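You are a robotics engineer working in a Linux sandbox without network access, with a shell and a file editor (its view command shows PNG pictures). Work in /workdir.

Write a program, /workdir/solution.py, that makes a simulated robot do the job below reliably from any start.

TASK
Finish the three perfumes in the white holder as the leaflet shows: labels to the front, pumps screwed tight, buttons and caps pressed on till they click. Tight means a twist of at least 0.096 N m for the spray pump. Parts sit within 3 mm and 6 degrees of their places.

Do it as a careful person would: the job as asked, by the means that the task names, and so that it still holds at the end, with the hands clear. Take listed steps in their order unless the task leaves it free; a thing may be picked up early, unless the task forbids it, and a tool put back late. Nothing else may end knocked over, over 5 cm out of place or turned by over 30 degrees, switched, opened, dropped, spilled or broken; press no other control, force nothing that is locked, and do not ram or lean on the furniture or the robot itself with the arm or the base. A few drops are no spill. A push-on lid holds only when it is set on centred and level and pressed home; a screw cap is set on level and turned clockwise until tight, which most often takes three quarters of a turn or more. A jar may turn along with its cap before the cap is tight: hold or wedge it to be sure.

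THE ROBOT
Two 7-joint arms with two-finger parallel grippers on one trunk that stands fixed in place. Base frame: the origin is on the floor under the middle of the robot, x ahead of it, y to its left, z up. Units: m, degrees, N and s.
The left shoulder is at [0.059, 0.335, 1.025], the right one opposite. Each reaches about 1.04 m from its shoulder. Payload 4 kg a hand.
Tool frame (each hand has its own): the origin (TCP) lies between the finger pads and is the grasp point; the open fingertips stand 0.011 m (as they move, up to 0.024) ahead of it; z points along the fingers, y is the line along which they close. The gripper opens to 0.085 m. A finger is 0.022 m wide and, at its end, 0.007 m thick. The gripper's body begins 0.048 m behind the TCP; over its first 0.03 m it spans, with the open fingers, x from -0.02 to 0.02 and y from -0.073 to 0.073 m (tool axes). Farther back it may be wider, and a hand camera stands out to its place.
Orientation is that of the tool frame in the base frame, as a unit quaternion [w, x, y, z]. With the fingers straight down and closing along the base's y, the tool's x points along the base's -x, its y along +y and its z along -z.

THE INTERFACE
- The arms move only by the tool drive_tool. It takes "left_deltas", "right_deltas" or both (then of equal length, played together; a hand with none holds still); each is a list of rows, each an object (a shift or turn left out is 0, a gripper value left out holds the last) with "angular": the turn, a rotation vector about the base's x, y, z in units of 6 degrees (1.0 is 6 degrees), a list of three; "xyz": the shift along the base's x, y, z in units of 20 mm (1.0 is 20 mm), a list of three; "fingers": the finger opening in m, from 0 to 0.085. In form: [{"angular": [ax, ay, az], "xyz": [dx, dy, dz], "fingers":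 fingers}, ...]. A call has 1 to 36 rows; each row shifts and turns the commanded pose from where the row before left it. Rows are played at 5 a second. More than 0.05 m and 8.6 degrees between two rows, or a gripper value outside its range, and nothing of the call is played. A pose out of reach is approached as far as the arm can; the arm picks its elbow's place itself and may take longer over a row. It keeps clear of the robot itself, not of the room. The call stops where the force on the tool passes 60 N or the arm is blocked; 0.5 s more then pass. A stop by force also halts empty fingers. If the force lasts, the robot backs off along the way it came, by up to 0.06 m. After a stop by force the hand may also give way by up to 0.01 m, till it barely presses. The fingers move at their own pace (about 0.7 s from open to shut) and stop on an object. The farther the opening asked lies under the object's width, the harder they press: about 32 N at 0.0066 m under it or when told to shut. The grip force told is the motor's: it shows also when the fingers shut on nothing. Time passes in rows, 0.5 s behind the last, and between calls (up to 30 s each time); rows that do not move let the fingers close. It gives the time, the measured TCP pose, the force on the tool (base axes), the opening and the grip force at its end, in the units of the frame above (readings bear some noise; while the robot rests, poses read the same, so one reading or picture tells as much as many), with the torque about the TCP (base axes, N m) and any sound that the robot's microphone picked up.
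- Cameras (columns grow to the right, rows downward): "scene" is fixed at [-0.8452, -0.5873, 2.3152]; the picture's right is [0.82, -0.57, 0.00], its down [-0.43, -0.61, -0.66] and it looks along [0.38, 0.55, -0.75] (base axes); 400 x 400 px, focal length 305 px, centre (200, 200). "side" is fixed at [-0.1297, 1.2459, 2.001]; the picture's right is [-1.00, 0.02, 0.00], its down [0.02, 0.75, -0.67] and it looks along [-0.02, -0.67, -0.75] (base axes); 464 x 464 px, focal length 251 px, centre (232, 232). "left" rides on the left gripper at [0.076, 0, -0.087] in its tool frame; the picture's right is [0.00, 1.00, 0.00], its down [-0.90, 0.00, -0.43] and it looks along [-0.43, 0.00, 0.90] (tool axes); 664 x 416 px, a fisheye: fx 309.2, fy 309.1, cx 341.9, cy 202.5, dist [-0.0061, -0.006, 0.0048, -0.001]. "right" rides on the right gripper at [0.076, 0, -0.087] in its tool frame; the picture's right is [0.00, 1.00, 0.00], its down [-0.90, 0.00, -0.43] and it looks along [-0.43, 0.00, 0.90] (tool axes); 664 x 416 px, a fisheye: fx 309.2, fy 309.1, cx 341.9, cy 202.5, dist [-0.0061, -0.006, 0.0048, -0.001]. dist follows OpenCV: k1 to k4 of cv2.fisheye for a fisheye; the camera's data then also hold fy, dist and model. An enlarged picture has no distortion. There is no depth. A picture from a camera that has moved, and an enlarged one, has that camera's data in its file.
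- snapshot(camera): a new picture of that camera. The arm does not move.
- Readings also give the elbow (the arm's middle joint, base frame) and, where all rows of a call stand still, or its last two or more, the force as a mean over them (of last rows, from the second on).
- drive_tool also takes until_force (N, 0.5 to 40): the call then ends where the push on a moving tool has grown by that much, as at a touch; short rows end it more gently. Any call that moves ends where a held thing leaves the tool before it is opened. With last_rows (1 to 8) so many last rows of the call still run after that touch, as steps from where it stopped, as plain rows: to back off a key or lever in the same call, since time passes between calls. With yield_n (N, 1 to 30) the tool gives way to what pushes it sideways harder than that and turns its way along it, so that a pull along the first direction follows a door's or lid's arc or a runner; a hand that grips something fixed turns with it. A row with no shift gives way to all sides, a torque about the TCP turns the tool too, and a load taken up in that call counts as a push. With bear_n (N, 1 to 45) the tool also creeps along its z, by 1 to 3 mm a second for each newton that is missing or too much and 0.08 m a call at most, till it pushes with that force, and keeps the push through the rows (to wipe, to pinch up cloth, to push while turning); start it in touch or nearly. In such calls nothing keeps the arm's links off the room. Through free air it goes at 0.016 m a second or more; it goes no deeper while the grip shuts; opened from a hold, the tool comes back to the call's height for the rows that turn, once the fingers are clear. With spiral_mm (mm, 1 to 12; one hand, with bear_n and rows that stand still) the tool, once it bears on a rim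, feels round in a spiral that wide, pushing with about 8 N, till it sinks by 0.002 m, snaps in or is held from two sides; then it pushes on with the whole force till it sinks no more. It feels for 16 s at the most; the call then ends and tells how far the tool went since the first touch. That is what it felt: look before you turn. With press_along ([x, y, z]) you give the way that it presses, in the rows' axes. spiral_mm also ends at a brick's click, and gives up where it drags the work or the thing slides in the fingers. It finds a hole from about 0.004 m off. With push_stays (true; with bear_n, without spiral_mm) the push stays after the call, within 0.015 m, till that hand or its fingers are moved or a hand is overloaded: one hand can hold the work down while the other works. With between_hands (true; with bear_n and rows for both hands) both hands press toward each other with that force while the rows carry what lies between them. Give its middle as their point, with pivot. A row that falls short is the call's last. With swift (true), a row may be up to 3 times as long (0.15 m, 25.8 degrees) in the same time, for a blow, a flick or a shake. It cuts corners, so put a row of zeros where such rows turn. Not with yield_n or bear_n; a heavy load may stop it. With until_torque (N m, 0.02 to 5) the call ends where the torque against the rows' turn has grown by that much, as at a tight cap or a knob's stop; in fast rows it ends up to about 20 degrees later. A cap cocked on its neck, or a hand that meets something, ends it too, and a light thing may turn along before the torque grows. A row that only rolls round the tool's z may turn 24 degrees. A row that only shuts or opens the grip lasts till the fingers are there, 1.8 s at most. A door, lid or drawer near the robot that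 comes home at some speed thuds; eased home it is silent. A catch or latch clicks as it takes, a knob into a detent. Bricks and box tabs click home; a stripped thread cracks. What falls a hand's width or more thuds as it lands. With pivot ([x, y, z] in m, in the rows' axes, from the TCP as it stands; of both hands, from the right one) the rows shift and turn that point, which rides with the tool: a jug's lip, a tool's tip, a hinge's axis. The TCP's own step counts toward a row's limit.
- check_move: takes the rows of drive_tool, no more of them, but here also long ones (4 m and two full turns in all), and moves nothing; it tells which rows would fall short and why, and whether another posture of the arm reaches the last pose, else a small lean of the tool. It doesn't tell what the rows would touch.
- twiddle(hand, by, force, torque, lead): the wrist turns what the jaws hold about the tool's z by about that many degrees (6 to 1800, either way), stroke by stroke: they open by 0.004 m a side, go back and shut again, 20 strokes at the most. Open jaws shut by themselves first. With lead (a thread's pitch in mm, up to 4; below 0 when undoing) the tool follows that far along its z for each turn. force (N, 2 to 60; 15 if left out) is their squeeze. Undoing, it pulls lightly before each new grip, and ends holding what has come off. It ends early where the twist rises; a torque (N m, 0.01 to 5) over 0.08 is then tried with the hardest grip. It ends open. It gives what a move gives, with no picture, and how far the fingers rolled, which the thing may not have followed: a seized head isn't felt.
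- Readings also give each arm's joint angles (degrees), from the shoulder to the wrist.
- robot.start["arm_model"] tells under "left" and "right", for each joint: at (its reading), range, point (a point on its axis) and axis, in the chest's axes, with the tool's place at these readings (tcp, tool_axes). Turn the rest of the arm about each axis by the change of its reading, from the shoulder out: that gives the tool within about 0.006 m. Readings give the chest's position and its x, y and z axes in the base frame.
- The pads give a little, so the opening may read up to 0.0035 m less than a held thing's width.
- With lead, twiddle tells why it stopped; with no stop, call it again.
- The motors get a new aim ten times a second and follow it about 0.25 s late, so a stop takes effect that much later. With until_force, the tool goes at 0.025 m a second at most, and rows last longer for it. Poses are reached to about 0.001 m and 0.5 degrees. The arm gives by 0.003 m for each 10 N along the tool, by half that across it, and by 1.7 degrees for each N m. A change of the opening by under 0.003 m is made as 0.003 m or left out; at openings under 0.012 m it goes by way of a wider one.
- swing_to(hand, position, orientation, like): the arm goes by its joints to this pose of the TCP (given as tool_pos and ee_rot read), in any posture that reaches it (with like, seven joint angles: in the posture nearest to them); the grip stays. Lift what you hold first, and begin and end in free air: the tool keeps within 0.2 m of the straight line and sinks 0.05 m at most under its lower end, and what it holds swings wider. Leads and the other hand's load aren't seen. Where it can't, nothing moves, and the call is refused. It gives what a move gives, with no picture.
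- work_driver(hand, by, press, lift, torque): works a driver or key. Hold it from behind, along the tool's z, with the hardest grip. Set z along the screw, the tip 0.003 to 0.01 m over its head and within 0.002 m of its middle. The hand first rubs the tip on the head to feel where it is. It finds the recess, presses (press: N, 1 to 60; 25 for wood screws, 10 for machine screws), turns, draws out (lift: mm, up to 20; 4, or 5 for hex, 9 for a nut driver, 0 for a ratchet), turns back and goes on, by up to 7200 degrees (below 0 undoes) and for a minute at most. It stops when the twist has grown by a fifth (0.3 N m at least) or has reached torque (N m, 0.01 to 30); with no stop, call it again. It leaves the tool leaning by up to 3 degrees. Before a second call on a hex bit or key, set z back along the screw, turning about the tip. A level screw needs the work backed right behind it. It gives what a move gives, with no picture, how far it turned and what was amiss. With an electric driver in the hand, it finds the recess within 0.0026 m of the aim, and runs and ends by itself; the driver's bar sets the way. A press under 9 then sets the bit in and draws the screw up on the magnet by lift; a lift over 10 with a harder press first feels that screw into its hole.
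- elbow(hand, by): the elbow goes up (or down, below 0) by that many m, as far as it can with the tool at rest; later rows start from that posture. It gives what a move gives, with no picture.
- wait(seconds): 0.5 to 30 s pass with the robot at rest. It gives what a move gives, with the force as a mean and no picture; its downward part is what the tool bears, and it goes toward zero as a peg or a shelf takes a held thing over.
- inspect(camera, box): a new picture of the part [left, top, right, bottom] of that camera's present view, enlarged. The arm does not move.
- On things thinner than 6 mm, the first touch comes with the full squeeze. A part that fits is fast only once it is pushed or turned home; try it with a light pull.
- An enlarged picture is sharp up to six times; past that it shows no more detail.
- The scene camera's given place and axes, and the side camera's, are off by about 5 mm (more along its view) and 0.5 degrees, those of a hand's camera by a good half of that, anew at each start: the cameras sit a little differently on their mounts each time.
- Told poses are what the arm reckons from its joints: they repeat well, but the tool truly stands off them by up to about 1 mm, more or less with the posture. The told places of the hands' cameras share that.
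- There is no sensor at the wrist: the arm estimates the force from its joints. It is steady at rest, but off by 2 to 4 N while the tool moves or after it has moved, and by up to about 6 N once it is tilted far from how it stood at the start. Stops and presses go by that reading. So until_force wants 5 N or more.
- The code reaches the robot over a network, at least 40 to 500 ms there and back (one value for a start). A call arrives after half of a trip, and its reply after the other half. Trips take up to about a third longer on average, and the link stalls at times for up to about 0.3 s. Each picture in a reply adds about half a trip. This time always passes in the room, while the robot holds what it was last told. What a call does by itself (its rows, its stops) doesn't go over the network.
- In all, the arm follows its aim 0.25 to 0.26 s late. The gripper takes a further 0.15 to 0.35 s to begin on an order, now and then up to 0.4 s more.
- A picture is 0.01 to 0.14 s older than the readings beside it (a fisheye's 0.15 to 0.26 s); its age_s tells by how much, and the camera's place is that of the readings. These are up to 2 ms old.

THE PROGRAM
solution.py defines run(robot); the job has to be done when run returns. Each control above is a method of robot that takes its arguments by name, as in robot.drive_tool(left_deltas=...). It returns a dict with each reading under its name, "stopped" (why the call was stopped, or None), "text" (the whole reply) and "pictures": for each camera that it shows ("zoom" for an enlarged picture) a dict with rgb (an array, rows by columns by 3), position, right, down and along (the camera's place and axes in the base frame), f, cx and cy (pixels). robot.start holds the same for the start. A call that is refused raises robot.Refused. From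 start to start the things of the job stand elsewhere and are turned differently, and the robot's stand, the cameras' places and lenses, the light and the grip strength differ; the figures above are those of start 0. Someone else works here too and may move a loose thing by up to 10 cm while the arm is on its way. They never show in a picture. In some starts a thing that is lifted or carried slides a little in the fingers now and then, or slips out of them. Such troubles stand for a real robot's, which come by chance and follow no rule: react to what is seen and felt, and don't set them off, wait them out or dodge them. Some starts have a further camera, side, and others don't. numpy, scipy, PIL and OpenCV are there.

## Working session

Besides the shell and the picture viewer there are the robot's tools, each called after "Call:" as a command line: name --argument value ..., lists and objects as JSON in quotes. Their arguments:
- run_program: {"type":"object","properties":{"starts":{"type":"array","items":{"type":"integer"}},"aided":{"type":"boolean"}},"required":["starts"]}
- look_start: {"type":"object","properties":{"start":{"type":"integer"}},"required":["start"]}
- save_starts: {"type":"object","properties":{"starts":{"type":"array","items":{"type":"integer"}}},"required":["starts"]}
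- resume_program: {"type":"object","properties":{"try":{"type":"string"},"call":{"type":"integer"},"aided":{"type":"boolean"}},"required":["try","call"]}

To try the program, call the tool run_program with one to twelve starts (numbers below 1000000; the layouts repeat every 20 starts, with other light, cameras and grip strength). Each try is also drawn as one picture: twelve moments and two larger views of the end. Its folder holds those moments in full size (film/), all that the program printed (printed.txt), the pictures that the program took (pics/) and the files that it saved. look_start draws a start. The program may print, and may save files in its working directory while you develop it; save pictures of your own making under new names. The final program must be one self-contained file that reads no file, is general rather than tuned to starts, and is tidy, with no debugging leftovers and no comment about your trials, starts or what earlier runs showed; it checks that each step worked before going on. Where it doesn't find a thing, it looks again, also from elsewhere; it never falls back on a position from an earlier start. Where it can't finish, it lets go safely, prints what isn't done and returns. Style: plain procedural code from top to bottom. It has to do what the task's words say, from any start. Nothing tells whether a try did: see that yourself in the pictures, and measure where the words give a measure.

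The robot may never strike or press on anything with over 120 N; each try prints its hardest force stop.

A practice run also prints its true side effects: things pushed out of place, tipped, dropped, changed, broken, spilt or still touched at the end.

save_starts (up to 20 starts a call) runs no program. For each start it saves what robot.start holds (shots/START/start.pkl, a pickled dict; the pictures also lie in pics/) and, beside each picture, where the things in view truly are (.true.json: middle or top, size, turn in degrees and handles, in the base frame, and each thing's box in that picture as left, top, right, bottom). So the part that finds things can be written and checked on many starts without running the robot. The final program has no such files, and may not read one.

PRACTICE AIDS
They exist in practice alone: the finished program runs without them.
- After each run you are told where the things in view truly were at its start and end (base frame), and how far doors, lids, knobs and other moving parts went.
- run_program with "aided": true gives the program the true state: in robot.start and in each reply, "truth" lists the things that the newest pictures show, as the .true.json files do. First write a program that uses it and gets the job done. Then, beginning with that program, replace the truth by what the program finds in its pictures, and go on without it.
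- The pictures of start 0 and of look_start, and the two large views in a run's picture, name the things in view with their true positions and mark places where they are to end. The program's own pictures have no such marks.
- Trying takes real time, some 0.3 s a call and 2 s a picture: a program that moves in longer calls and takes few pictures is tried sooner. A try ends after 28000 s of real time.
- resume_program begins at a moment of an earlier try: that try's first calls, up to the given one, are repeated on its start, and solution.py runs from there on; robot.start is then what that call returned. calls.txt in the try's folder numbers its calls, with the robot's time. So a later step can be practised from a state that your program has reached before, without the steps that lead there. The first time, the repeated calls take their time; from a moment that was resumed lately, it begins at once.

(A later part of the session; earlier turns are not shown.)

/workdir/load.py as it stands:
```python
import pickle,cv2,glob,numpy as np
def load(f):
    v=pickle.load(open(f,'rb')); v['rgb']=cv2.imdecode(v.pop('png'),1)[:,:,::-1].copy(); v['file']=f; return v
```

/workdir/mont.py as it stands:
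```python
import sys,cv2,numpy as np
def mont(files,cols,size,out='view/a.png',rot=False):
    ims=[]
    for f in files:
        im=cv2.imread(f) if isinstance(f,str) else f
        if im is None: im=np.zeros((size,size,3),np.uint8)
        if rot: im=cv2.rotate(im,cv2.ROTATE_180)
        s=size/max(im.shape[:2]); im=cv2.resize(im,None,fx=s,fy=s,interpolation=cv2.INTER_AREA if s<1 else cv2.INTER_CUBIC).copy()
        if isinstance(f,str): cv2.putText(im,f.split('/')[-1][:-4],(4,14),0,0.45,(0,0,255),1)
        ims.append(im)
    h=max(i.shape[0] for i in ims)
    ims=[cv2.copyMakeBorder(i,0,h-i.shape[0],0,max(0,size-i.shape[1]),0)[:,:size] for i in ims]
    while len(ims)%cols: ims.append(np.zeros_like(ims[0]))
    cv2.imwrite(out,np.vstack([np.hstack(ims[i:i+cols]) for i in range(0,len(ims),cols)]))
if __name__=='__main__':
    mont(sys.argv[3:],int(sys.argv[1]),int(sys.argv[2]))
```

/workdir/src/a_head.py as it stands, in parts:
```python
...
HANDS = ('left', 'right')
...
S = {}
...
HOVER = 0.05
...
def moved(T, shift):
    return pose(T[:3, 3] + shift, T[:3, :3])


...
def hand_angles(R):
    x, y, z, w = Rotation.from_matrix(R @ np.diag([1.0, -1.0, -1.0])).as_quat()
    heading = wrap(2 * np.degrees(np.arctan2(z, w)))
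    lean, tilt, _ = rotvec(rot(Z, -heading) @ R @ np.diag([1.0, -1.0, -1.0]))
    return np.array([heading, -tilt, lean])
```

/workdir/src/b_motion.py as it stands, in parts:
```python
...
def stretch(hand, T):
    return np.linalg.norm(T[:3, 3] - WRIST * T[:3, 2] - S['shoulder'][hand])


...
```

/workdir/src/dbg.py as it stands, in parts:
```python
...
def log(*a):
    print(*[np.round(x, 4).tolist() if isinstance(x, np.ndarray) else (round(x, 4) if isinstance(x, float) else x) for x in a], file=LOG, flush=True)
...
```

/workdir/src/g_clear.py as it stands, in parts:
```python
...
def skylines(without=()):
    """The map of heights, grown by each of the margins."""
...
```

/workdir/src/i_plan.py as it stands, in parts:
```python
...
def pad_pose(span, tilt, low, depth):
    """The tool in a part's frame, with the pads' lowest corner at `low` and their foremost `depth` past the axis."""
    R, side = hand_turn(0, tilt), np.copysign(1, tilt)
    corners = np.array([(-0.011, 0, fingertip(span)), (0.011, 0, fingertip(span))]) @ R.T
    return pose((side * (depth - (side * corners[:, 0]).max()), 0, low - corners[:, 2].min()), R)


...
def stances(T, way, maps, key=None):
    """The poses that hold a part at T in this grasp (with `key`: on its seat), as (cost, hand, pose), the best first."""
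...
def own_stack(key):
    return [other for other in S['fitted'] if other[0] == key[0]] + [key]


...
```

```bash
cd /workdir && cat hl.py ov.sh ed.py; cat dev.py | head -60
```

```text
# high-level log: hl.py RUN cp_from cp_to [m]   (m: with moves)
import sys,re
run=sys.argv[1]; a,b=int(sys.argv[2]),int(sys.argv[3]); moves=len(sys.argv)>4
cp=0; z=''; nchk=0
for l in open(f'/workdir/runs/{run}/log.txt'):
    if l.startswith('CHECKPOINT'): cp=int(l.split()[1])
    if not a<=cp<=b: continue
    l=re.sub(r"np.float64|[][,'()]",'',l); l=re.sub(r' +',' ',l).strip()
    if l.startswith('zoom'): z=l.split()[1]; continue
    if l.startswith(('check ','refused')): nchk+=1; continue
    if l[:2] in('l ','r '):
        l=l.replace('; the commanded pose is now the measured one','').replace('stopped in ','')
        if not moves and not re.search('row |heard|torque',l): continue
        l=re.sub(r' err .*? F',' F',l); l=re.sub(r' M .*? w ',' w ',l)
    if l.startswith('examine'): l=re.sub(r'\{.*','',l)
    if l.startswith(('sight','examine','in hand')): l='#'+z+' '+l
    if nchk: l=f'[{nchk} short] '+l; nchk=0
    print(l[:190])
#!/bin/bash
# one line per checkpoint
for r in "$@"; do echo "== $r"; python hl.py $r 1 40 | awk '/^CHECK/{printf "\n%s %s %s %d:",$2,$3,$4,$5} /^insert/{printf " %s%s",$5,($6?"*":"")} /^plan/{if($NF=="True")printf " %s",substr($5,1,1) substr($6,1,1)} /^TROUBLE/{$1="";$2="";$3="";printf " T:%s",$0}' | tr -d "'(),[]" | cut -c1-210; done
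def sub(p,old,new,cnt=1):
    p='/workdir/src/'+p; s=open(p).read(); assert old in s,(p,old); open(p,'w').write(s.replace(old,new) if cnt==0 else s.replace(old,new,cnt))
def block(p,start,end,new):
    p='/workdir/src/'+p; s=open(p).read(); a=s.index(start); b=s.index(end,a) if end else len(s); open(p,'w').write(s[:a]+new+s[b:])
import sys,glob,os
for f in sorted(glob.glob('/workdir/src/[a-m]_*.py')): exec(compile(open(f).read(),f,'exec'),globals())
from load import load
from mont import mont
import pickle
def prep(v,fix=None,covers=True):
    v=dict(v,maps={},covers=[(shape(boxes=jaws(v['width'])+[PALM]),v['tool'])] if covers else [])
    if fix is not None: v['T']=v['T']@fix
    return v
def draw(v,items,scale=1,gamma=1.0):
    im=cv2.resize((255*(v['rgb'][:,:,::-1]/255)**gamma).astype(np.uint8),None,fx=scale,fy=scale,interpolation=cv2.INTER_CUBIC)
    for it in items:
        form,T=it[:2]; col=it[2] if len(it)>2 else (0,0,255)
        _,px,_=outline(v,form,T,0.001 if pixel_size(v,T[:3,3])<0.0004*scale else 0.002)
        for u,w in (px+0.5)*scale-0.5: cv2.circle(im,(int(round(u*8)),int(round(w*8))),7,col,-1,cv2.LINE_AA,3)
    return im
def log(*a): print(*[np.round(x, 4).tolist() if isinstance(x, np.ndarray) else (round(x, 4) if isinstance(x, float) else x) for x in a])
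def crop(v,items,size,scale=2):
    form,T=items[0][:2]; im=draw(v,items,scale); p=place(T,form['centre']); c=project(v,p)*scale; h=int(size/2/pixel_size(v,p)*scale)
    im=im[max(0,int(c[1])-h):int(c[1])+h,max(0,int(c[0])-h):int(c[0])+h].copy()
    cv2.putText(im,v.get('file','')[-7:-4],(5,24),0,0.8,(0,0,255),2); return im
def camera_pose(p): return pose(p['position'], np.column_stack([p[k] for k in ('right', 'down', 'along')]))
def orth(T): return pose(T[:3,3],Rotation.from_matrix(T[:3,:3]).as_matrix())
_mounts={}
def rigid(v):
    """old runs: give the view the camera pose that the present code would use"""
    if v.get('rigid'): return v
    run=os.path.dirname(v['file'])
    if run not in _mounts:
        keep=S.get('mount'); S['mount']={}
        for f in sorted(glob.glob(run+'/v*.pkl'))[:12]:
            if pickle.load(open(f,'rb'))['tag']=='finger':
                w=load(f); w['T']=camera_pose(w); calibrate(w['hand'],prep(w))
        _mounts[run]=S['mount']; S['mount']=keep
    return dict(v,T=v['tool']@_mounts[run][v['hand']])
def replay(f):
    """make zoom/tool give the saved view"""
    global zoom,tool
    v=prep(rigid(load(f))); S.update(v['world'])
    zoom=lambda *a: v
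    tool=lambda hand: v['tool']
    return v
```

```bash
cd /workdir && python hl.py 026_start33 4 4 m | tail -22; echo; for r in 33 34 35 44; do echo == $r; grep "    check " runs/026_start$r/log.txt | sed -E 's/check [0-9]+ //; s/row ([0-9]+, )*[0-9]+ \(row [0-9]+:/(/' | cut -c1-70 | sort | uniq -c | sort -rn | head -6; done
```

```text
r 258.1 0.6941 -0.1761 0.8308 17.5 20.0 -0.2 F -1.6 1.4 -0.1 w 0.0216 J 9 46 -5 82 4 31 0 ;
r 260.2 0.6933 -0.1759 0.9056 17.5 19.9 -0.2 F -0.8 1.3 -1.2 w 0.0216 J 9 40 -6 78 4 41 1 ;
r 263.5 0.6707 -0.011 0.9335 30.0 19.9 -0.2 F -0.2 0.3 -1.7 w 0.0216 J 23 43 -8 66 6 50 -1 ;
r 264.9 0.6706 -0.0103 0.9213 30.0 20.0 -0.2 F -0.3 0.7 -1.1 w 0.0216 J 23 44 -7 67 6 48 -1 ;
r 266.4 0.6707 -0.0104 0.9219 30.0 20.0 -0.2 F -0.4 0.9 -1.1 w 0.0216 J 23 44 -7 67 6 48 -1 ;
#30 in hand purple pump -0.6 -0.1 -0.1 0.8 -1.9 -0.3 0.55 first 0.55 60 8 24 39 35 60 71 51 17 22 20 44
#31 sight purple bottle 0.6859 -0.0015 0.748 0.7 0.6 0.0 0.5755 62
r 269.2 0.6844 -0.003 0.922 30.1 21.7 -0.8 F -0.9 1.4 -0.1 w 0.0216 J 23 45 -7 65 7 47 -1 ;
r 270.3 0.6837 -0.0018 0.9193 30.0 22.1 -0.8 F -0.9 0.3 -1.0 w 0.0216 J 24 45 -7 66 7 46 -2 ;
r 271.4 0.6838 -0.0028 0.9152 30.6 21.8 -0.7 F -0.8 0.4 -1.2 w 0.0216 J 23 45 -7 66 7 46 -1 ;
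miss 0.0 -0.3 68.5
r 273.4 0.6836 -0.0028 0.904 30.1 21.8 -0.6 F -0.4 0.9 -0.2 w 0.0216 J 23 46 -7 67 7 44 -2 ;
r 275.9 0.6828 -0.0031 0.8643 30.2 22.0 -1.3 F -1.4 0.3 0.4 w 0.0216 J 24 48 -6 71 8 38 -3 ;
r 277.7 0.684 -0.0024 0.8572 30.0 21.7 -0.7 F -1.6 0.7 0.4 w 0.0216 J 24 49 -6 70 7 38 -2 ;
r 279.9 0.6842 -0.0023 0.8504 30.1 22.2 -0.6 F -2.0 -0.1 3.4 w 0.0216 J 24 49 -6 71 7 36 -2 ;
insert pump 0.4 0.2 3.7
r 281.7 0.6842 -0.0022 0.8505 30.1 22.2 -0.6 F 0.1 0.7 -0.4 w 0.0328 J 24 49 -6 71 7 36 -2 ;
r 283.3 0.6844 -0.0023 0.8989 30.1 22.2 -0.6 F -0.6 0.6 -1.4 w 0.0328 J 23 46 -7 68 7 43 -2 ;
r 284.8 0.6844 -0.0022 0.899 30.1 22.2 -0.6 F -0.7 0.6 -1.5 w 0.0328 J 23 46 -7 68 7 43 -2 ;
#32 sight purple pump 0.6854 -0.0015 0.8169 -0.5 0.0 -2.6 0.6914 137
TROUBLE purple pump no hand can take it from above
r 287.4 0.6843 -0.0015 0.9491 30.1 22.2 -0.6 F -1.2 0.9 -1.4 w 0.0328 J 23 43 -7 64 6 50 -1 ;

== 33
    118     left hand would fall short: ( joint 1 at its end (1 is at the shou
     86     left hand would fall short: ( joint 1, 7 at its end (1 is at the s
     22     left hand would fall short: ( joint 1, 7 at its end (1 is at th
      6     left hand would fall short: ( joint 1, 7 at its end (1 is a
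      2     right hand would fall short: ( joint 7 at its end (1 is at the sho
      2     right hand would fall short: ( joint 1 at its end (1 is at the sho
== 34
      1     right hand would fall short: ( joint 7 at its end (1 is at the sho
      1     right hand would fall short: ( joint 6, 7 at its end (1 is at the 
      1     right hand would fall short: ( joint 5, 7 at its end (1 is at the 
== 35
== 44
    690     right hand would fall short: ( joint 1 at its end (1 is at the sho
    220     right hand would fall short: ( joint 6, 7 at its end (1 is at th
    180     right hand would fall short: ( joint 1, 7 at its end (1 is at the 
     60     right hand would fall short: ( joint 1, 5 at its end (1 is at the 
     58     right hand would fall short: ( joint 6, 7 at its end (1 is at the 
     32     right hand would fall short: ( joint 6, 7 at its end (1 is a
```

```bash
cd /workdir && python hl.py 026_start44 5 10 | cut -c1-170 | head -70; grep -n "check_move" runs/026_start33/calls.txt | sed -n '60,62p' | cut -c1-400
```

```text
CHECKPOINT 5 purple pump 216.2 cpu 30
#32 examine purple pump 0.6734 -0.271 0.8001 0.0 0.0 1.0 0.6423 
plan purple pump 1.1651 right True 0.0222 0.033 11.0 -0.0 0.0 15.0 -0.0 0.0 -7.0 0.0 29.0 True
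[2 short] plan purple pump 1.1651 right True 0.0222 0.033 -4.0 -0.0 0.0 15.0 -0.0 0.0 -7.0 0.0 29.0 True
[2 short] plan purple pump 1.1706 right True 0.0222 0.033 11.0 -0.0 0.0 0.0 -0.0 0.0 -7.0 0.0 29.0 True
[2 short] plan purple pump 1.1706 right True 0.0222 0.033 -4.0 -0.0 0.0 0.0 -0.0 0.0 -7.0 0.0 29.0 True
[2 short] plan purple pump 1.1745 right True 0.0222 0.033 11.0 -0.0 0.0 15.0 -0.0 0.0 -4.0 0.0 29.0 True
[2 short] plan purple pump 1.1746 right True 0.0222 0.033 -4.0 -0.0 0.0 15.0 -0.0 0.0 -4.0 0.0 29.0 True
[2 short] plan purple pump 1.1785 right True 0.0222 0.033 11.0 -0.0 0.0 0.0 -0.0 0.0 -4.0 0.0 29.0 True
[2 short] plan purple pump 1.1785 right True 0.0222 0.033 -4.0 -0.0 0.0 0.0 -0.0 0.0 -4.0 0.0 29.0 True
[2 short] plan purple pump 1.1849 right True 0.0222 0.033 11.0 -0.0 0.0 -15.0 -0.0 0.0 -7.0 0.0 29.0 True
[2 short] plan purple pump 1.1849 right True 0.0222 0.033 -4.0 -0.0 0.0 -15.0 -0.0 0.0 -7.0 0.0 29.0 True
[2 short] plan purple pump 1.1892 right True 0.0222 0.033 11.0 -0.0 0.0 -15.0 -0.0 0.0 -4.0 0.0 29.0 True
[2 short] plan purple pump 1.1892 right True 0.0222 0.033 -4.0 -0.0 0.0 -15.0 -0.0 0.0 -4.0 0.0 29.0 True
[2 short] plan purple pump 1.1996 right True 0.0222 0.033 11.0 -0.0 0.0 15.0 -0.0 0.0 0.0 0.0 29.0 True
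[2 short] plan purple pump 1.1996 right True 0.0222 0.033 -4.0 -0.0 0.0 15.0 -0.0 0.0 0.0 0.0 29.0 True
[2 short] plan purple pump 1.1999 right True 0.0222 0.033 11.0 -0.0 0.0 0.0 -0.0 0.0 0.0 0.0 29.0 True
[2 short] plan purple pump 1.1999 right True 0.0222 0.033 -4.0 -0.0 0.0 0.0 -0.0 0.0 0.0 0.0 29.0 True
[2 short] plan purple pump 1.2025 right True 0.0222 0.033 11.0 -0.0 0.0 -15.0 -0.0 0.0 0.0 0.0 29.0 True
[2 short] plan purple pump 1.2025 right True 0.0222 0.033 -4.0 -0.0 0.0 -15.0 -0.0 0.0 0.0 0.0 29.0 True
[2 short] plan purple pump 1.3176 right True 0.0222 0.033 11.0 -0.0 0.0 75.0 -0.0 0.0 5.0 0.0 29.0 True
[2 short] plan purple pump 1.3176 right True 0.0222 0.033 -4.0 -0.0 0.0 75.0 -0.0 0.0 5.0 0.0 29.0 True
[2 short] plan purple pump 1.3207 right True 0.0222 0.033 11.0 -0.0 0.0 -45.0 -0.0 0.0 5.0 0.0 29.0 True
[2 short] plan purple pump 1.3207 right True 0.0222 0.033 -4.0 -0.0 0.0 -45.0 -0.0 0.0 5.0 0.0 29.0 True
[2 short] plan purple pump 1.3256 right True 0.0222 0.033 11.0 -0.0 0.0 -15.0 -0.0 0.0 5.0 0.0 29.0 True
[2 short] plan purple pump 1.3256 right True 0.0222 0.033 -4.0 -0.0 0.0 -15.0 -0.0 0.0 5.0 0.0 29.0 True
[2 short] plan purple pump 1.488 right True 0.0222 0.033 11.0 20.0 -0.0 15.0 20.0 0.0 -3.0 0.0 31.0 True
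#33 sight purple pump 0.6733 -0.2712 0.8 -0.2 -0.2 -0.1 0.7813 141
#34 sight purple pump 0.6734 -0.2713 0.7999 0.1 -0.1 -0.1 0.7659 137
#35 in hand purple pump -0.1 -0.0 0.8 0.5 -1.2 -0.2 0.71 first 0.7 99 18 44 61 63 103 101 52 27 16 44 36
#36 sight purple bottle 0.6844 -0.1005 0.748 -0.4 0.0 0.1 0.5621 58
miss -0.2 0.3 68.3
insert pump -0.5 -0.3 2.7
#37 sight purple pump 0.6848 -0.1008 0.8179 0.4 -0.3 -1.5 0.7659 163
[36 short] TROUBLE purple pump no hand can take it from above
CHECKPOINT 6 green pump 278.8 cpu 41
#38 examine green pump 0.648 -0.2188 0.8001 0.0 0.0 1.0 0.6079 
plan green pump 1.288 right True 0.0222 0.033 11.0 20.0 0.0 30.0 20.0 0.0 -3.0 0.0 31.0 True
#39 sight green pump 0.6482 -0.2191 0.8 0.1 -0.3 -0.1 0.7708 138
#40 sight green pump 0.6479 -0.219 0.7999 -0.2 0.1 -0.1 0.7553 134
#41 in hand green pump -0.1 -0.1 0.8 0.7 -1.1 -0.3 0.74 first 0.75 113 25 35 52 93 113 111 64 42 32 21 21
#42 sight green bottle 0.6843 -0.0211 0.748 -0.2 -0.1 0.2 0.579 62
miss -0.4 0.1 68.4
insert pump -0.0 0.1 2.8
#43 sight green pump 0.6852 -0.0208 0.8191 0.9 0.2 -0.3 0.8197 182
[33 short] TROUBLE green pump no hand can take it from above
CHECKPOINT 7 pink pump 327.1 cpu 47
#44 examine pink pump 0.7365 -0.3549 0.7548 0.9624 0.1057 -0.2504 0.6502 
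plan pink pump 5.8881 right False 0.0222 0.033 8.0 -5.0 -6.0 0.0 -4.0 -0.0 -22.0 0.0 16.0 True
#45 sight pink pump 0.7375 -0.3547 0.7547 1.0 0.3 -0.1 0.6382 133
#46 sight pink pump 0.7375 -0.3548 0.7546 0.0 -0.2 -0.1 0.6779 157
#47 in hand pink pump -0.5 0.1 1.1 -0.5 -0.1 -0.8 0.74 first 0.73 139 53 54 71 101 141 138 93 75 55 33 15
CHECKPOINT 8 purple pump 362.8 cpu 53
#48 sight purple pump 0.6858 -0.1004 0.8179 1.4 0.1 -1.5 0.7386 158
[44 short] TROUBLE purple pump no hand can take it from above
CHECKPOINT 9 green pump 378.0 cpu 54
[4 short] #49 sight green pump 0.6854 -0.0206 0.8188 1.1 0.4 -0.6 0.7196 150
[44 short] TROUBLE green pump no hand can take it from above
CHECKPOINT 10 pink pump 392.1 cpu 56
#50 examine pink pump 0.5546 -0.349 0.7548 0.9678 -0.025 -0.2504 0.6102 
plan pink pump 1.6682 right True 0.0222 0.033 -1.0 -15.0 -0.0 -0.0 90.0 -0.0 -18.0 0.0 16.0 True
[4 short] plan pink pump 1.7558 right True 0.0222 0.033 -1.0 -15.0 -0.0 -30.0 90.0 0.0 -18.0 0.0 16.0 True
[4 short] plan pink pump 1.9372 right True 0.0222 0.033 -1.0 -15.0 -0.0 -0.0 90.0 -0.0 -20.0 0.0 16.0 True
[4 short] plan pink pump 2.0248 right True 0.0222 0.033 -1.0 -15.0 -0.0 -30.0 90.0 0.0 -20.0 0.0 16.0 True
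[4 short] plan pink pump 2.1276 right True 0.0222 0.033 -1.0 -15.0 -0.0 15.0 90.0 -0.0 -18.0 0.0 19.0 True
[4 short] plan pink pump 2.1383 right True 0.0222 0.033 -1.0 -15.0 -0.0 -15.0 90.0 -0.0 -18.0 0.0 19.0 True
[4 short] plan pink pump 2.2488 right True 0.0222 0.033 -2.0 -15.0 6.0 -0.0 90.0 -0.0 -20.0 0.0 16.0 True
[4 short] plan pink pump 2.3364 right True 0.0222 0.033 -2.0 -15.0 6.0 -30.0 90.0 0.0 -20.0 0.0 16.0 True
[4 short] plan pink pump 2.3682 right True 0.0222 0.028 -1.0 -15.0 -0.0 -0.0 90.0 -0.0 -18.0 0.0 16.0 True
[4 short] plan pink pump 2.3966 right True 0.0222 0.033 -1.0 -15.0 -0.0 15.0 90.0 -0.0 -20.0 0.0 19.0 True
407:407 741.6 s check_move
411:411 745.7 s check_move
415:415 749.9 s check_move
```

```bash
cd /workdir && cat t18.py; cat > t26.py <<'E'
from dev import *
import gzip
for run,cp in (('026_start35',8),('026_start34',8),('026_start33',7),('026_start44',8)):
    S.clear(); S.update(pickle.load(gzip.open(f'runs/{run}/s{cp:03d}.pkl.gz')))
    key=('purple','pump'); T=S['things'][key]
    way = dict(G=pad_pose(0.0222, 0, 0.003, 0.011), span=0.0222, opening=0.033, kind='pump')
    o=stances(T,way,skylines(own_stack(key)))
    print(run,S['shoulder'],T[:3,3],len(o))
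    U=T@way['G']
    print([(h,round(stretch(h,U),3),round(stretch(h,moved(U,HOVER*Z)),3)) for h in HANDS])
    print([(round(c,2),h,np.round(hand_angles(U[:3,:3])[0])) for c,h,U in o[:6]])
E
python t26.py
```

```text
from dev import *
import gzip,time
S.update(pickle.load(gzip.open(sys.argv[1]))); key=tuple(sys.argv[2:4]); T=S['things'][key]; print(T.round(3))
for f in (direct_plans,relay_plans):
    t=time.time(); P=f(key,T); print(f.__name__,len(P),'%.1fs'%(time.time()-t))
    for c,h,w,U,V in P[:4]: print(round(c,2),h,w['span'],hand_angles(U[:3,:3]).round(),U[:3,3].round(3),hand_angles(V[:3,:3]).round(),V[:3,3].round(3))
026_start35 {'left': array([0.0585, 0.3352, 1.0249]), 'right': array([ 0.0568, -0.3344,  1.0249])} [ 6.84799083e-01 -6.90335316e-04  8.19600370e-01] 0
[('left', np.float64(0.723), np.float64(0.733)), ('right', np.float64(0.723), np.float64(0.734))]
[]
026_start34 {'left': array([0.0607, 0.3353, 1.0249]), 'right': array([ 0.0572, -0.3346,  1.0249])} [6.85030562e-01 2.74395529e-04 8.19454782e-01] 0
[('left', np.float64(0.721), np.float64(0.731)), ('right', np.float64(0.724), np.float64(0.734))]
[]
026_start33 {'left': array([0.0594, 0.3354, 1.025 ]), 'right': array([ 0.0569, -0.3342,  1.025 ])} [ 0.68540228 -0.0014727   0.81949035] 0
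[('left', np.float64(0.723), np.float64(0.734)), ('right', np.float64(0.723), np.float64(0.734))]
[]
026_start44 {'left': array([0.0618, 0.3352, 1.0249]), 'right': array([ 0.0644, -0.3271,  1.0249])} [ 0.6847681  -0.10076183  0.81937143] 24
[('left', np.float64(0.772), np.float64(0.782)), ('right', np.float64(0.673), np.float64(0.685))]
[(np.float64(0.17), 'right', np.float64(15.0)), (np.float64(0.17), 'right', np.float64(30.0)), (np.float64(0.17), 'right', np.float64(0.0)), (np.float64(0.17), 'right', np.float64(45.0)), (np.float64(0.17), 'right', np.float64(-15.0)), (np.float64(0.18), 'right', np.float64(60.0))]
```

```bash
cd /workdir && python - <<'E'
import pickle,numpy as np
s=pickle.load(open('shots/0/start.pkl','rb'))
np.set_printoptions(precision=4,suppress=True)
for h in ('left','right'):
    m=s['arm_model'][h]
    print(h); 
    for k,v in m.items(): print(' ',k,np.array(v).round(4).tolist())
E
grep "    check " runs/026_start44/log.txt | sed -n '1p;2p;60p;61p' | cut -c1-260; grep -n "zoom 37" -A3 runs/026_start44/log.txt | cut -c1-250; grep -n "zoom 37" -B2 runs/026_start44/log.txt | cut -c1-250
```

```text
left
  at [-9.71, 20.1, -25.89, 93.13, 9.24, 68.88, 161.84]
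  range [[-175.0, 175.0], [-126.0, 126.0], [-175.0, 175.0], [2.0, 145.0], [-175.0, 175.0], [-117.0, 117.0], [-175.0, 175.0]]
  point [[0.06, 0.33, -0.1284], [0.0591, 0.3353, 0.0], [0.1293, 0.3538, 0.1976], [0.1989, 0.3599, 0.3961], [0.3821, 0.2932, 0.322], [0.476, 0.2623, 0.2839], [0.476, 0.2621, 0.1165]]
  axis [[0.0, 0.0, -1.0], [-0.1687, 0.9857, 0.0], [0.3387, 0.058, 0.9391], [0.2524, 0.9559, -0.15], [0.8866, -0.2905, -0.3599], [0.3113, 0.9503, -0.0002], [0.0004, -0.0004, -1.0]]
    check 10 right hand would fall short: row 7, 8, 9, 10 (row 7: joint 1 at its end (1 is at the shoulder); short by 0.077 m and 3.0 degrees; another posture of t
    check 12 right hand would fall short: row 8, 9, 10, 11, 12 (row 8: joint 1 at its end (1 is at the shoulder); short by 0.057 m and 6.0 degrees; another posture
    check 6 right hand would fall short: row 4, 5, 6 (row 4: joint 1 at its end (1 is at the shoulder); short by 0.001 m and 8.0 degrees; another posture of the a
    check 9 right hand would fall short: row 7, 8, 9 (row 7: joint 1 at its end (1 is at the shoulder); short by 0.04 m and 0.0 degrees; another posture of the ar
313:  zoom 37 right ('sight', ('purple', 'pump'))
314-sight ('purple', 'pump') [0.6848, -0.1008, 0.8179] [0.4, -0.3, -1.5] 0.7659 163
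315-    check 6 right hand would fall short: row 4, 5, 6 (row 4: joint 1 at its end (1 is at the shoulder); short by 0.001 m and 8.0 degrees; another posture of the a
316-    check 9 right hand would fall short: row 7, 8, 9 (row 7: joint 1 at its end (1 is at the shoulder); short by 0.04 m and 0.0 degrees; another posture of the ar
311-    r 273.3 [0.6807, -0.1006, 0.9003] [14.9, 21.3, -0.6] err [-0.6, 0.1, -0.4] F [-2.0, 1.4, 0.1] M [-0.27, -0.21, -0.17] w 0.0328 J 169 -55 116 79 66 59 -46 ;  
312-    r 274.6 [0.6806, -0.1007, 0.9004] [14.9, 21.3, -0.6] err [-0.7, 0.0, -0.3] F [-1.9, 1.5, 0.3] M [-0.31, -0.17, -0.2] w 0.0328 J 169 -55 116 79 66 59 -46 ;  
313:  zoom 37 right ('sight', ('purple', 'pump'))Traceback (most recent call last):
  File "<stdin>", line 7, in <module>
numpy._core._exceptions._UFuncOutputCastingError: Cannot cast ufunc 'multiply' output from dtype('float64') to dtype('bool') with casting rule 'same_kind'
```

```bash
cd /workdir && for r in 026_start*; do :; done; for r in runs/026_start* runs/025_start*; do python - "$r" <<'E'
import sys,re
r=sys.argv[1]; prev={}; cp=0; out=[]
for l in open(r+'/log.txt'):
    if l.startswith('CHECKPOINT'): cp=l.split()[1]
    m=re.match(r'\s+([lr]) ([\d.]+) (\[.*?\]) (\[.*?\]) .* J ([-\d ]+);',l)
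    if m:
        J=list(map(int,m[5].split())); h=m[1]
        odd=J[1]<0 or abs(J[0])>110
        if h in prev and odd!=prev[h][0]: out.append(f"  cp{cp} {h} t={m[2]} {prev[h][2]} {prev[h][1]} -> {m[3]} {m[4]} {J}")
        prev[h]=(odd,J,m[3]+m[4])
print(r,len(out)); print('\n'.join(out[:4])) if out else None
E
done | cut -c1-230
```

```text
runs/026_start32 2
  cp8 l t=684.5 [0.6664, 0.0536, 0.9511][-15.7, 90.6, 0.1] [80, 96, 82, 122, -12, -59, -86] -> [0.3712, 0.0666, 0.9507] [-0.5, 40.1, 0.2] [127, 37, 90, 131, -27, 19, -23]
  cp8 l t=696.9 [0.3714, 0.0671, 0.9504][-0.5, 40.0, 0.1] [127, 37, 90, 131, -27, 19, -23] -> [0.5666, 0.0643, 0.9511] [-172.0, 0.3, -0.0] [29, 40, 4, 65, -3, 74, 146]
runs/026_start33 6
  cp14 l t=642.9 [0.5601, 0.0696, 0.9631][-29.8, 40.0, -0.2] [22, 19, -4, 114, -14, 5, 17] -> [0.3544, -0.0686, 0.9492] [-29.7, 40.1, -0.4] [114, 25, 62, 124, -23, 7, -9]
  cp14 l t=643.9 [0.3544, -0.0686, 0.9492][-29.7, 40.1, -0.4] [114, 25, 62, 124, -23, 7, -9] -> [0.3543, -0.0688, 0.9124] [-29.8, 40.1, -0.3] [105, 27, 50, 127, -25, 0, -9]
  cp14 l t=647.8 [0.3544, -0.0688, 0.9126][-29.8, 40.0, -0.3] [105, 27, 50, 127, -25, 0, -9] -> [0.3541, -0.0693, 0.9499] [-30.0, 40.0, -0.4] [114, 25, 62, 124, -23, 7, -8]
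  cp14 r t=704.5 [0.3569, -0.0846, 0.9504][0.1, 39.9, -0.0] [24, 17, -52, 131, -106, -55, 51] -> [0.4601, -0.5201, 1.0505] [0.2, 0.3, -0.1] [107, -48, 83, 84, -131, -98, 161]
runs/026_start34 4
  cp17 l t=800.0 [0.6653, 0.086, 0.95][-17.1, 90.0, -0.0] [74, 95, 80, 126, -11, -69, -85] -> [0.4151, 0.0881, 0.9498] [-0.5, 39.8, 0.3] [114, 27, 78, 130, 0, 12, -44]
  cp17 l t=801.8 [0.4151, 0.0881, 0.9498][-0.5, 39.8, 0.3] [114, 27, 78, 130, 0, 12, -44] -> [0.4138, 0.089, 0.9093] [-0.5, 39.8, 0.3] [106, 31, 68, 134, -3, 4, -44]
  cp17 l t=808.6 [0.4139, 0.089, 0.9093][-0.5, 39.8, 0.3] [106, 31, 68, 134, -3, 4, -44] -> [0.4134, 0.0888, 0.9498] [-0.1, 39.6, -0.2] [114, 27, 78, 130, -1, 12, -43]
  cp17 l t=811.0 [0.4134, 0.0888, 0.9498][-0.1, 39.6, -0.2] [114, 27, 78, 130, -1, 12, -43] -> [0.6149, 0.0886, 0.9496] [29.7, -0.5, 0.0] [40, 48, 40, 57, -29, 83, -36]
runs/026_start35 0
runs/026_start36 2
  cp7 l t=602.3 [0.6848, 0.1105, 0.9501][-18.3, -0.4, 0.2] [21, 56, 6, 33, -5, 90, 0] -> [0.3643, 0.0414, 0.9503] [0.0, 39.8, 0.1] [116, 22, 61, 127, 36, 25, -92]
  cp7 l t=609.6 [0.3651, 0.0412, 0.9499][-0.2, 39.6, 0.1] [116, 22, 61, 127, 35, 25, -91] -> [0.5704, 0.0557, 0.9502] [4.7, -0.2, -0.2] [36, 41, 17, 64, -12, 75, -24]
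runs/026_start37 0
runs/026_start38 0
runs/026_start39 4
  cp9 l t=684.0 [0.6642, -0.0449, 0.9489][-14.6, 90.1, -0.2] [84, 81, 67, 111, -26, -45, -55] -> [0.3414, -0.0473, 0.9497] [-30.2, 39.7, -0.1] [117, 22, 63, 128, -1, 5, -30]
  cp9 l t=685.5 [0.3414, -0.0473, 0.9497][-30.2, 39.7, -0.1] [117, 22, 63, 128, -1, 5, -30] -> [0.3408, -0.0474, 0.9109] [-30.1, 39.9, -0.1] [109, 26, 54, 131, -3, -2, -31]
  cp9 l t=688.5 [0.3407, -0.0474, 0.9108][-30.2, 39.7, -0.1] [109, 26, 54, 131, -3, -2, -31] -> [0.3401, -0.0468, 0.9493] [-30.2, 39.7, -0.1] [117, 22, 64, 128, -2, 5, -29]
  cp9 l t=692.2 [0.3401, -0.0468, 0.9493][-30.2, 39.7, -0.1] [117, 22, 64, 128, -2, 5, -29] -> [0.4396, 0.2072, 0.9491] [-60.0, 39.9, -0.2] [2, 12, 14, 129, 114, -45, -56]
runs/026_start40 0
runs/026_start44 0
runs/026_start46 0
runs/026_start49 2
  cp5 r t=406.7 [0.6846, -0.0499, 0.9228][25.8, -0.1, 0.4] [23, 62, -2, 26, 1, 91, 1] -> [0.3439, -0.163, 0.9492] [-30.1, 39.9, 0.2] [121, 23, 70, 130, 28, 39, -105]
  cp7 r t=637.4 [0.6673, -0.3223, 1.0295][-89.6, 20.1, 0.0] [169, -57, 109, 45, 71, 110, -116] -> [0.5, -0.2683, 1.0591] [0.2, 0.3, -0.0] [-12, 21, -30, 80, 10, 80, -17]
runs/025_start20 0
runs/025_start21 2
  cp5 r t=403.4 [0.4606, -0.1467, 0.9134][-0.4, 39.9, 0.2] [90, 26, 64, 136, 38, -3, -75] -> [0.4604, -0.1458, 1.0301] [-0.2, 39.9, 0.3] [113, 1, 74, 124, 47, 32, -76]
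  cp5 r t=410.2 [0.4604, -0.1458, 1.0301][-0.2, 39.9, 0.3] [113, 1, 74, 124, 47, 32, -76] -> [0.5003, -0.2678, 1.0598] [0.0, 0.1, 0.0] [-24, 26, -51, 80, 20, 83, -26]
runs/025_start22 0
runs/025_start23 0
runs/025_start24 0
runs/025_start25 6
  cp6 l t=287.2 [0.6827, 0.0019, 0.9498][-29.9, 21.6, -0.3] [36, 44, 19, 64, -19, 53, 14] -> [0.3469, -0.0574, 0.9498] [-30.1, 39.9, -0.1] [115, 22, 61, 126, -4, 6, -28]
  cp6 l t=288.1 [0.3469, -0.0574, 0.9498][-30.1, 39.9, -0.1] [115, 22, 61, 126, -4, 6, -28] -> [0.3473, -0.057, 0.9127] [-30.1, 39.8, 0.0] [107, 26, 52, 129, -6, -1, -28]
  cp6 l t=295.5 [0.3473, -0.057, 0.9126][-30.1, 39.7, -0.1] [107, 26, 52, 129, -6, -1, -28] -> [0.3472, -0.0567, 0.9494] [-30.2, 39.7, -0.2] [114, 22, 61, 126, -4, 6, -27]
  cp6 l t=297.5 [0.3472, -0.0567, 0.9494][-30.2, 39.7, -0.2] [114, 22, 61, 126, -4, 6, -27] -> [0.5155, -0.0881, 0.9489] [-10.1, 4.2, -0.1] [53, 44, 22, 59, -14, 74, -24]
runs/025_start26 0
runs/025_start27 1
  cp16 l t=741.5 [0.3422, 0.0914, 0.9501][29.9, 39.6, -0.3] [58, 20, -16, 117, -130, -65, 44] -> [0.4599, 0.5208, 1.049] [-0.1, -0.3, -0.0] [108, -35, 103, 84, -145, -87, 175]
runs/025_start28 2
  cp9 l t=774.8 [0.6649, 0.0613, 0.949][-30.1, 79.4, 0.3] [42, 50, 34, 124, 14, -74, -27] -> [0.3407, 0.0794, 0.9497] [-0.1, 39.7, -0.1] [134, 42, 99, 134, -38, 24, -13]
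  cp9 l t=785.1 [0.3408, 0.0791, 0.9491][-0.1, 39.5, -0.2] [134, 42, 99, 134, -38, 24, -13] -> [0.5083, -0.1588, 0.9492] [30.1, 39.5, 0.2] [80, 59, 45, 50, 1, 75, -84]
runs/025_start29 2
  cp5 r t=355.7 [0.6845, -0.051, 0.9497][26.3, 0.3, 0.4] [23, 61, -4, 22, 3, 96, 1] -> [0.3424, -0.1629, 0.9499] [-30.2, 39.9, 0.4] [121, 23, 71, 130, 28, 39, -105]
  cp7 r t=447.2 [0.6673, -0.3217, 1.0297][-90.1, 20.0, 0.1] [169, -58, 107, 44, 74, 111, -117] -> [0.5005, -0.2678, 1.0591] [0.1, 0.2, -0.2] [-26, 27, -55, 80, 22, 83, -28]
runs/025_start30 0
runs/025_start31 0
```

```bash
cd /workdir && python - <<'E'
import pickle,glob,numpy as np
for n in range(20):
    try: s=pickle.load(open(f'shots/{n}/start.pkl','rb'))
    except Exception as e: continue
    print(n,[np.round(s[h+'_joint angles']).astype(int).tolist() for h in('left','right')],np.round(s['left_tool_pos'],2),np.round(s['right_tool_pos'],2))
E
grep -m3 -E "^ +r " runs/026_start44/log.txt | cut -c1-220; grep -m2 -E "^ +r " runs/025_start24/log.txt | cut -c1-220; python hl.py 026_start33 14 14 m | cut -c1-150 | head -40
```

```text
0 [[-10, 20, -26, 93, 9, 69, 162], [-10, 33, -48, 83, 25, 75, 141]] [0.48 0.26 1.  ] [ 0.51 -0.18  0.99]
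1 [[0, 20, -38, 87, 12, 77, 142], [-45, 39, -87, 93, 39, 86, 135]] [0.44 0.14 1.04] [ 0.46 -0.3   1.03]
2 [[29, 38, -7, 48, 4, 94, 146], [-52, 33, -89, 88, 33, 91, 144]] [0.54 0.02 1.07] [ 0.44 -0.32  1.08]
3 [[-22, 34, -47, 81, 25, 75, 154], [-25, 33, -62, 88, 29, 77, 140]] [0.54 0.29 0.99] [ 0.49 -0.23  1.01]
4 [[0, 33, -38, 77, 20, 77, 142], [-40, 39, -83, 91, 38, 85, 135]] [0.52 0.14 1.  ] [ 0.47 -0.28  1.02]
5 [[4, 32, -33, 73, 17, 79, 144], [-30, 34, -68, 89, 32, 79, 140]] [0.53 0.13 1.02] [ 0.48 -0.25  1.01]
6 [[16, 23, -23, 80, 9, 79, 141], [34, 31, 59, 86, -27, 78, -153]] [0.45 0.09 1.04] [ 0.53 -0.35  1.  ]
7 [[19, 23, -21, 77, 8, 82, 141], [-44, 32, -74, 86, 31, 85, 150]] [0.45 0.08 1.06] [ 0.48 -0.33  1.05]
8 [[1, 17, -34, 83, 10, 83, 146], [-12, 17, -46, 88, 12, 80, 145]] [0.43 0.15 1.08] [ 0.42 -0.18  1.06]
9 [[-9, 35, -49, 82, 27, 75, 138], [-30, 22, -72, 88, 21, 85, 138]] [0.52 0.17 0.98] [ 0.41 -0.2   1.08]
10 [[40, 20, -5, 90, 2, 70, 135], [27, 32, 52, 80, -25, 80, -155]] [0.38 0.03 1.  ] [ 0.55 -0.36  1.01]
11 [[-32, 43, -66, 79, 39, 83, 148], [-11, 32, -48, 82, 24, 76, 142]] [0.55 0.32 0.99] [ 0.51 -0.18  1.  ]
12 [[-6, 22, -28, 85, 11, 76, 157], [-15, 28, -51, 78, 22, 83, 146]] [0.49 0.23 1.03] [ 0.5  -0.21  1.05]
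13 [[-4, 17, -37, 88, 10, 79, 146], [-41, 38, -84, 90, 37, 86, 136]] [0.43 0.17 1.06] [ 0.47 -0.28  1.03]
14 [[-15, 24, -60, 86, 21, 82, 134], [-26, 30, -58, 91, 26, 73, 144]] [0.43 0.15 1.06] [ 0.48 -0.25  0.99]
15 [[9, 18, -25, 83, 7, 81, 146], [-21, 36, -54, 83, 29, 76, 145]] [0.44 0.14 1.07] [ 0.53 -0.24  0.99]
16 [[-4, 29, -34, 83, 16, 74, 148], [-40, 39, -70, 84, 37, 82, 150]] [0.51 0.19 1.  ] [ 0.52 -0.35  1.01]
17 [[-34, 27, -83, 88, 27, 89, 132], [-30, 22, -72, 90, 21, 84, 138]] [0.41 0.2  1.09] [ 0.41 -0.2   1.08]
18 [[-8, 27, -39, 79, 17, 80, 149], [-37, 38, -80, 89, 38, 84, 135]] [0.51 0.2  1.04] [ 0.47 -0.26  1.02]
19 [[-2, 14, -31, 88, 7, 80, 151], [-4, 19, -42, 82, 12, 84, 142]] [0.42 0.18 1.07] [ 0.44 -0.15  1.08]
    r 5.5 [0.4603, -0.5192, 1.0496] [-0.1, -0.2, -0.2] err [0.3, 0.8, -0.4] F [-1.3, 1.1, -0.1] M [-0.15, -0.15, -0.1] w 0.0851 J 118 -24 129 84 19 80 9 ;  
    r 32.0 [0.5999, -0.1194, 1.0197] [0.0, 44.8, -0.2] err [-0.1, 0.6, -0.3] F [-1.2, 1.0, 0.5] M [-0.13, 0.07, -0.13] w 0.0851 J 175 -23 133 109 78 40 -92 ;  
    r 33.2 [0.5998, -0.1196, 1.0194] [0.0, 44.8, -0.2] err [-0.2, 0.4, -0.6] F [-1.2, -0.5, 1.5] M [-0.01, 0.16, 0.05] w 0.0851 J 175 -23 133 109 78 40 -92 ;  
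    r 5.8 [0.4597, -0.5202, 1.0487] [0.1, -0.0, 0.0] err [-0.3, -0.2, -1.3] F [-0.1, -0.2, 0.0] M [0.17, 0.1, 0.08] w 0.0853 J -15 18 14 83 -4 78 30 ;  
    r 38.0 [0.5995, -0.1202, 1.0185] [-0.4, 44.7, 0.3] err [-0.5, -0.2, -1.5] F [-0.8, -1.5, -1.4] M [0.18, -0.26, 0.24] w 0.0853 J 62 20 38 109 29 16 -55 ;  
CHECKPOINT 14 green button 640.3 cpu 48
l 642.9 0.3544 -0.0686 0.9492 -29.7 40.1 -0.4 F 1.6 -0.3 1.1 w 0.0328 J 114 25 62 124 -23 7 -9 ;
l 643.9 0.3543 -0.0688 0.9124 -29.8 40.1 -0.3 F -0.5 -2.4 1.1 w 0.0328 J 105 27 50 127 -25 0 -9 ;
l 645.5 0.3544 -0.0688 0.9126 -29.8 40.0 -0.3 F -0.5 -2.0 1.2 w 0.0328 J 105 27 50 127 -25 0 -9 ;
#59 examine green button 0.5603 -0.042 0.7465 0.0413 -0.9991 0.0 0.2479 
l 647.8 0.3541 -0.0693 0.9499 -30.0 40.0 -0.4 F 1.6 1.1 -0.4 w 0.0328 J 114 25 62 124 -23 7 -8 ;
l 653.5 0.5742 0.6578 1.0907 -0.1 17.0 -0.1 F -0.6 0.4 0.8 w 0.0852 J 124 -34 147 58 8 76 29 ;
l 655.0 0.574 0.6578 1.0905 -0.1 17.0 -0.1 F -0.7 0.6 0.9 w 0.0852 J 124 -34 147 58 8 76 29 ;
l 658.3 0.5732 0.4394 1.0894 -0.1 17.0 -0.2 F 1.0 0.1 2.4 w 0.0852 J 138 -19 145 81 8 65 8 ;
l 659.9 0.5733 0.4393 1.0894 -0.1 17.0 -0.2 F 1.0 0.2 2.3 w 0.0852 J 138 -19 145 81 8 65 8 ;
l 662.4 0.5742 0.2188 1.09 -0.1 17.0 0.0 F 0.9 0.0 0.5 w 0.0852 J 159 -21 132 81 24 68 -28 ;
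l 663.9 0.5741 0.219 1.0894 -0.1 17.0 -0.2 F 0.6 -0.1 0.9 w 0.0852 J 159 -21 132 81 23 68 -28 ;
[2 short] l 667.8 0.4587 0.5188 1.0495 -0.3 0.1 -0.2 F 1.1 -1.1 0.7 w 0.0852 J 120 -22 134 84 16 79 13 ;
r 670.8 0.5741 -0.2196 1.0869 -0.1 16.8 -0.2 F -1.2 0.0 -0.1 w 0.0852 J -26 34 -75 78 -134 -79 134 ;
r 672.3 0.5741 -0.2193 1.0873 0.0 16.9 -0.1 F -0.7 -0.5 -0.2 w 0.0852 J -26 34 -75 78 -134 -79 134 ;
r 675.0 0.5739 -0.4398 1.0873 0.1 17.1 0.3 F 0.1 2.4 -0.5 w 0.0852 J -57 39 -83 79 -135 -78 159 ;
r 676.6 0.5741 -0.4396 1.0873 0.1 17.1 -0.0 F 0.1 1.4 -0.4 w 0.0852 J -57 39 -83 79 -135 -78 159 ;
r 684.1 0.3553 -0.0842 0.9468 0.0 40.0 -0.1 F -1.4 1.0 -1.2 w 0.0852 J 22 19 -56 131 -105 -57 48 ;
r 685.1 0.3555 -0.084 0.9081 0.1 39.9 -0.2 F 0.5 0.6 -1.5 w 0.0852 J 31 24 -47 135 -97 -56 38 ;
r 686.6 0.3553 -0.0839 0.9085 0.1 39.9 -0.2 F 0.6 1.4 -1.2 w 0.0852 J 31 24 -47 135 -97 -56 38 ;
#65 examine green button 0.5586 -0.0431 0.7465 0.1088 -0.9941 0.0 0.2618 
r 691.0 0.3554 -0.0842 0.9494 0.2 39.8 0.0 F -0.8 1.3 -0.8 w 0.0852 J 20 20 -59 131 -105 -58 49 ;
r 692.0 0.3572 -0.0849 0.9496 0.1 39.9 -0.2 F -1.7 1.2 -1.4 w 0.0852 J 19 20 -59 131 -105 -58 49 ;
r 693.0 0.3575 -0.0842 0.9116 0.0 40.0 -0.1 F -1.0 1.2 -0.2 w 0.0852 J 30 24 -47 134 -98 -56 39 ;
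r 694.5 0.3574 -0.0842 0.9115 0.0 39.9 -0.1 F -1.1 1.6 0.1 w 0.0852 J 30 24 -47 134 -98 -56 39 ;
#66 examine green button 0.5584 -0.043 0.7465 0.1042 -0.9946 0.0 0.247 
r 696.8 0.3569 -0.0846 0.9504 0.1 39.9 -0.0 F -0.3 0.9 -1.3 w 0.0852 J 24 17 -52 131 -106 -55 51 ;
r 704.5 0.4601 -0.5201 1.0505 0.2 0.3 -0.1 F -1.2 0.9 -0.5 w 0.0852 J 107 -48 83 84 -131 -98 161 ;
l 707.9 0.6067 0.1181 0.9495 29.7 -0.0 0.0 F 1.5 1.8 -0.4 w 0.0852 J 175 -51 123 63 41 83 -74 ;
l 709.7 0.607 0.1175 0.9419 29.7 -0.0 -0.1 F 1.3 0.8 1.1 w 0.0852 J 175 -52 123 64 41 82 -74 ;
l 711.2 0.607 0.1175 0.9417 29.7 -0.0 -0.1 F 1.2 0.7 1.0 w 0.0852 J 175 -52 123 64 41 82 -74 ;
#67 examine green button 0.6217 -0.0401 0.7465 -0.8349 0.5505 0.0 0.2467 
l 713.7 0.607 0.1176 0.9502 29.7 -0.0 -0.1 F 1.1 0.2 -0.4 w 0.0852 J 175 -51 123 63 41 83 -74 ;
l 717.8 0.4075 0.8171 0.9503 29.6 40.0 0.1 F 2.2 -3.2 1.5 w 0.0852 J 69 -47 108 106 63 26 -18 ;
l 718.8 0.4076 0.8164 0.913 29.6 40.0 0.1 F 2.0 -2.6 4.0 w 0.0852 J 72 -47 116 108 69 19 -24 ;
l 720.3 0.4071 0.8168 0.9131 29.6 40.0 0.2 F 2.1 -2.6 4.3 w 0.0852 J 72 -47 116 108 69 19 -24 ;
#68 examine green button 0.6093 0.8147 0.7465 0.0034 1.0 -0.0 0.4047 
l 722.7 0.407 0.8177 0.9497 29.6 39.9 0.2 F 1.1 -1.2 -0.5 w 0.0852 J 69 -47 108 106 63 26 -18 ;
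l 726.5 0.6202 0.3402 0.9496 29.7 39.9 0.2 F 0.5 0.4 2.8 w 0.0852 J 158 -30 135 111 82 47 -105 ;
l 727.6 0.6204 0.3403 0.914 29.7 40.1 0.0 F 1.1 -2.3 1.0 w 0.0852 J 158 -35 134 113 91 48 -114 ;
```

```bash
cd /workdir && ./ov.sh 026_start46 | tail -12; python hl.py 026_start46 15 17 | cut -c1-170 | head -30
```

```text
8 green button 652: lT 0.8*
9 pink button 695: lT 0.2*
10 purple cap 738: rT 0.4*
11 green cap 800: rT 0.5*
12 pink cap 853: rT T:   it is no longer there
13 pink cap 882: rT T:   it is no longer there
14 pink cap 914: rT T:   it is no longer there
15 pink cap 947: rT T:   it is no longer there
16 pink cap 980: rT T:   it is no longer there
17 pink cap 1014: rT T:   it is no longer there
18 pink cap 1047: rT T:   it is no longer there
19 pink cap 1079: rT T:   it is no longer there
CHECKPOINT 15 pink cap 947.7 cpu 90
#95 examine pink cap 0.6723 -0.3234 0.756 -0.9962 0.0874 0.0 0.7777 
plan pink cap 2.4477 right True 0.032 0.043 175.0 -20.0 -0.0 0.0 70.0 -0.0 -12.0 0.0 38.0 True
#96 sight pink cap 0.6722 -0.3241 0.7559 -0.0 -0.7 -0.0 0.8088 196
#97 sight pink cap 0.6725 -0.3239 0.7559 0.2 0.2 0.0 0.2578 -16
TROUBLE pink cap it is no longer there
CHECKPOINT 16 pink cap 980.8 cpu 94
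#98 examine pink cap 0.6722 -0.3238 0.756 -0.9961 0.0878 0.0 0.7742 
plan pink cap 2.4482 right True 0.032 0.043 175.0 -20.0 -0.0 0.0 70.0 -0.0 -12.0 0.0 38.0 True
#99 sight pink cap 0.6723 -0.3236 0.756 0.1 0.2 -0.0 0.7994 179
#100 sight pink cap 0.6724 -0.3238 0.7559 0.0 -0.1 -0.0 0.2608 -15
TROUBLE pink cap it is no longer there
CHECKPOINT 17 pink cap 1014.2 cpu 99
#101 examine pink cap 0.6723 -0.3234 0.756 -0.9963 0.0862 0.0 0.7824 
plan pink cap 2.4509 right True 0.032 0.043 175.0 -20.0 -0.0 0.0 70.0 -0.0 -12.0 0.0 38.0 True
#102 sight pink cap 0.6722 -0.3238 0.756 -0.1 -0.4 -0.0 0.8094 183
#103 sight pink cap 0.6726 -0.3239 0.756 0.4 -0.0 0.0 0.2563 -17
TROUBLE pink cap it is no longer there
```

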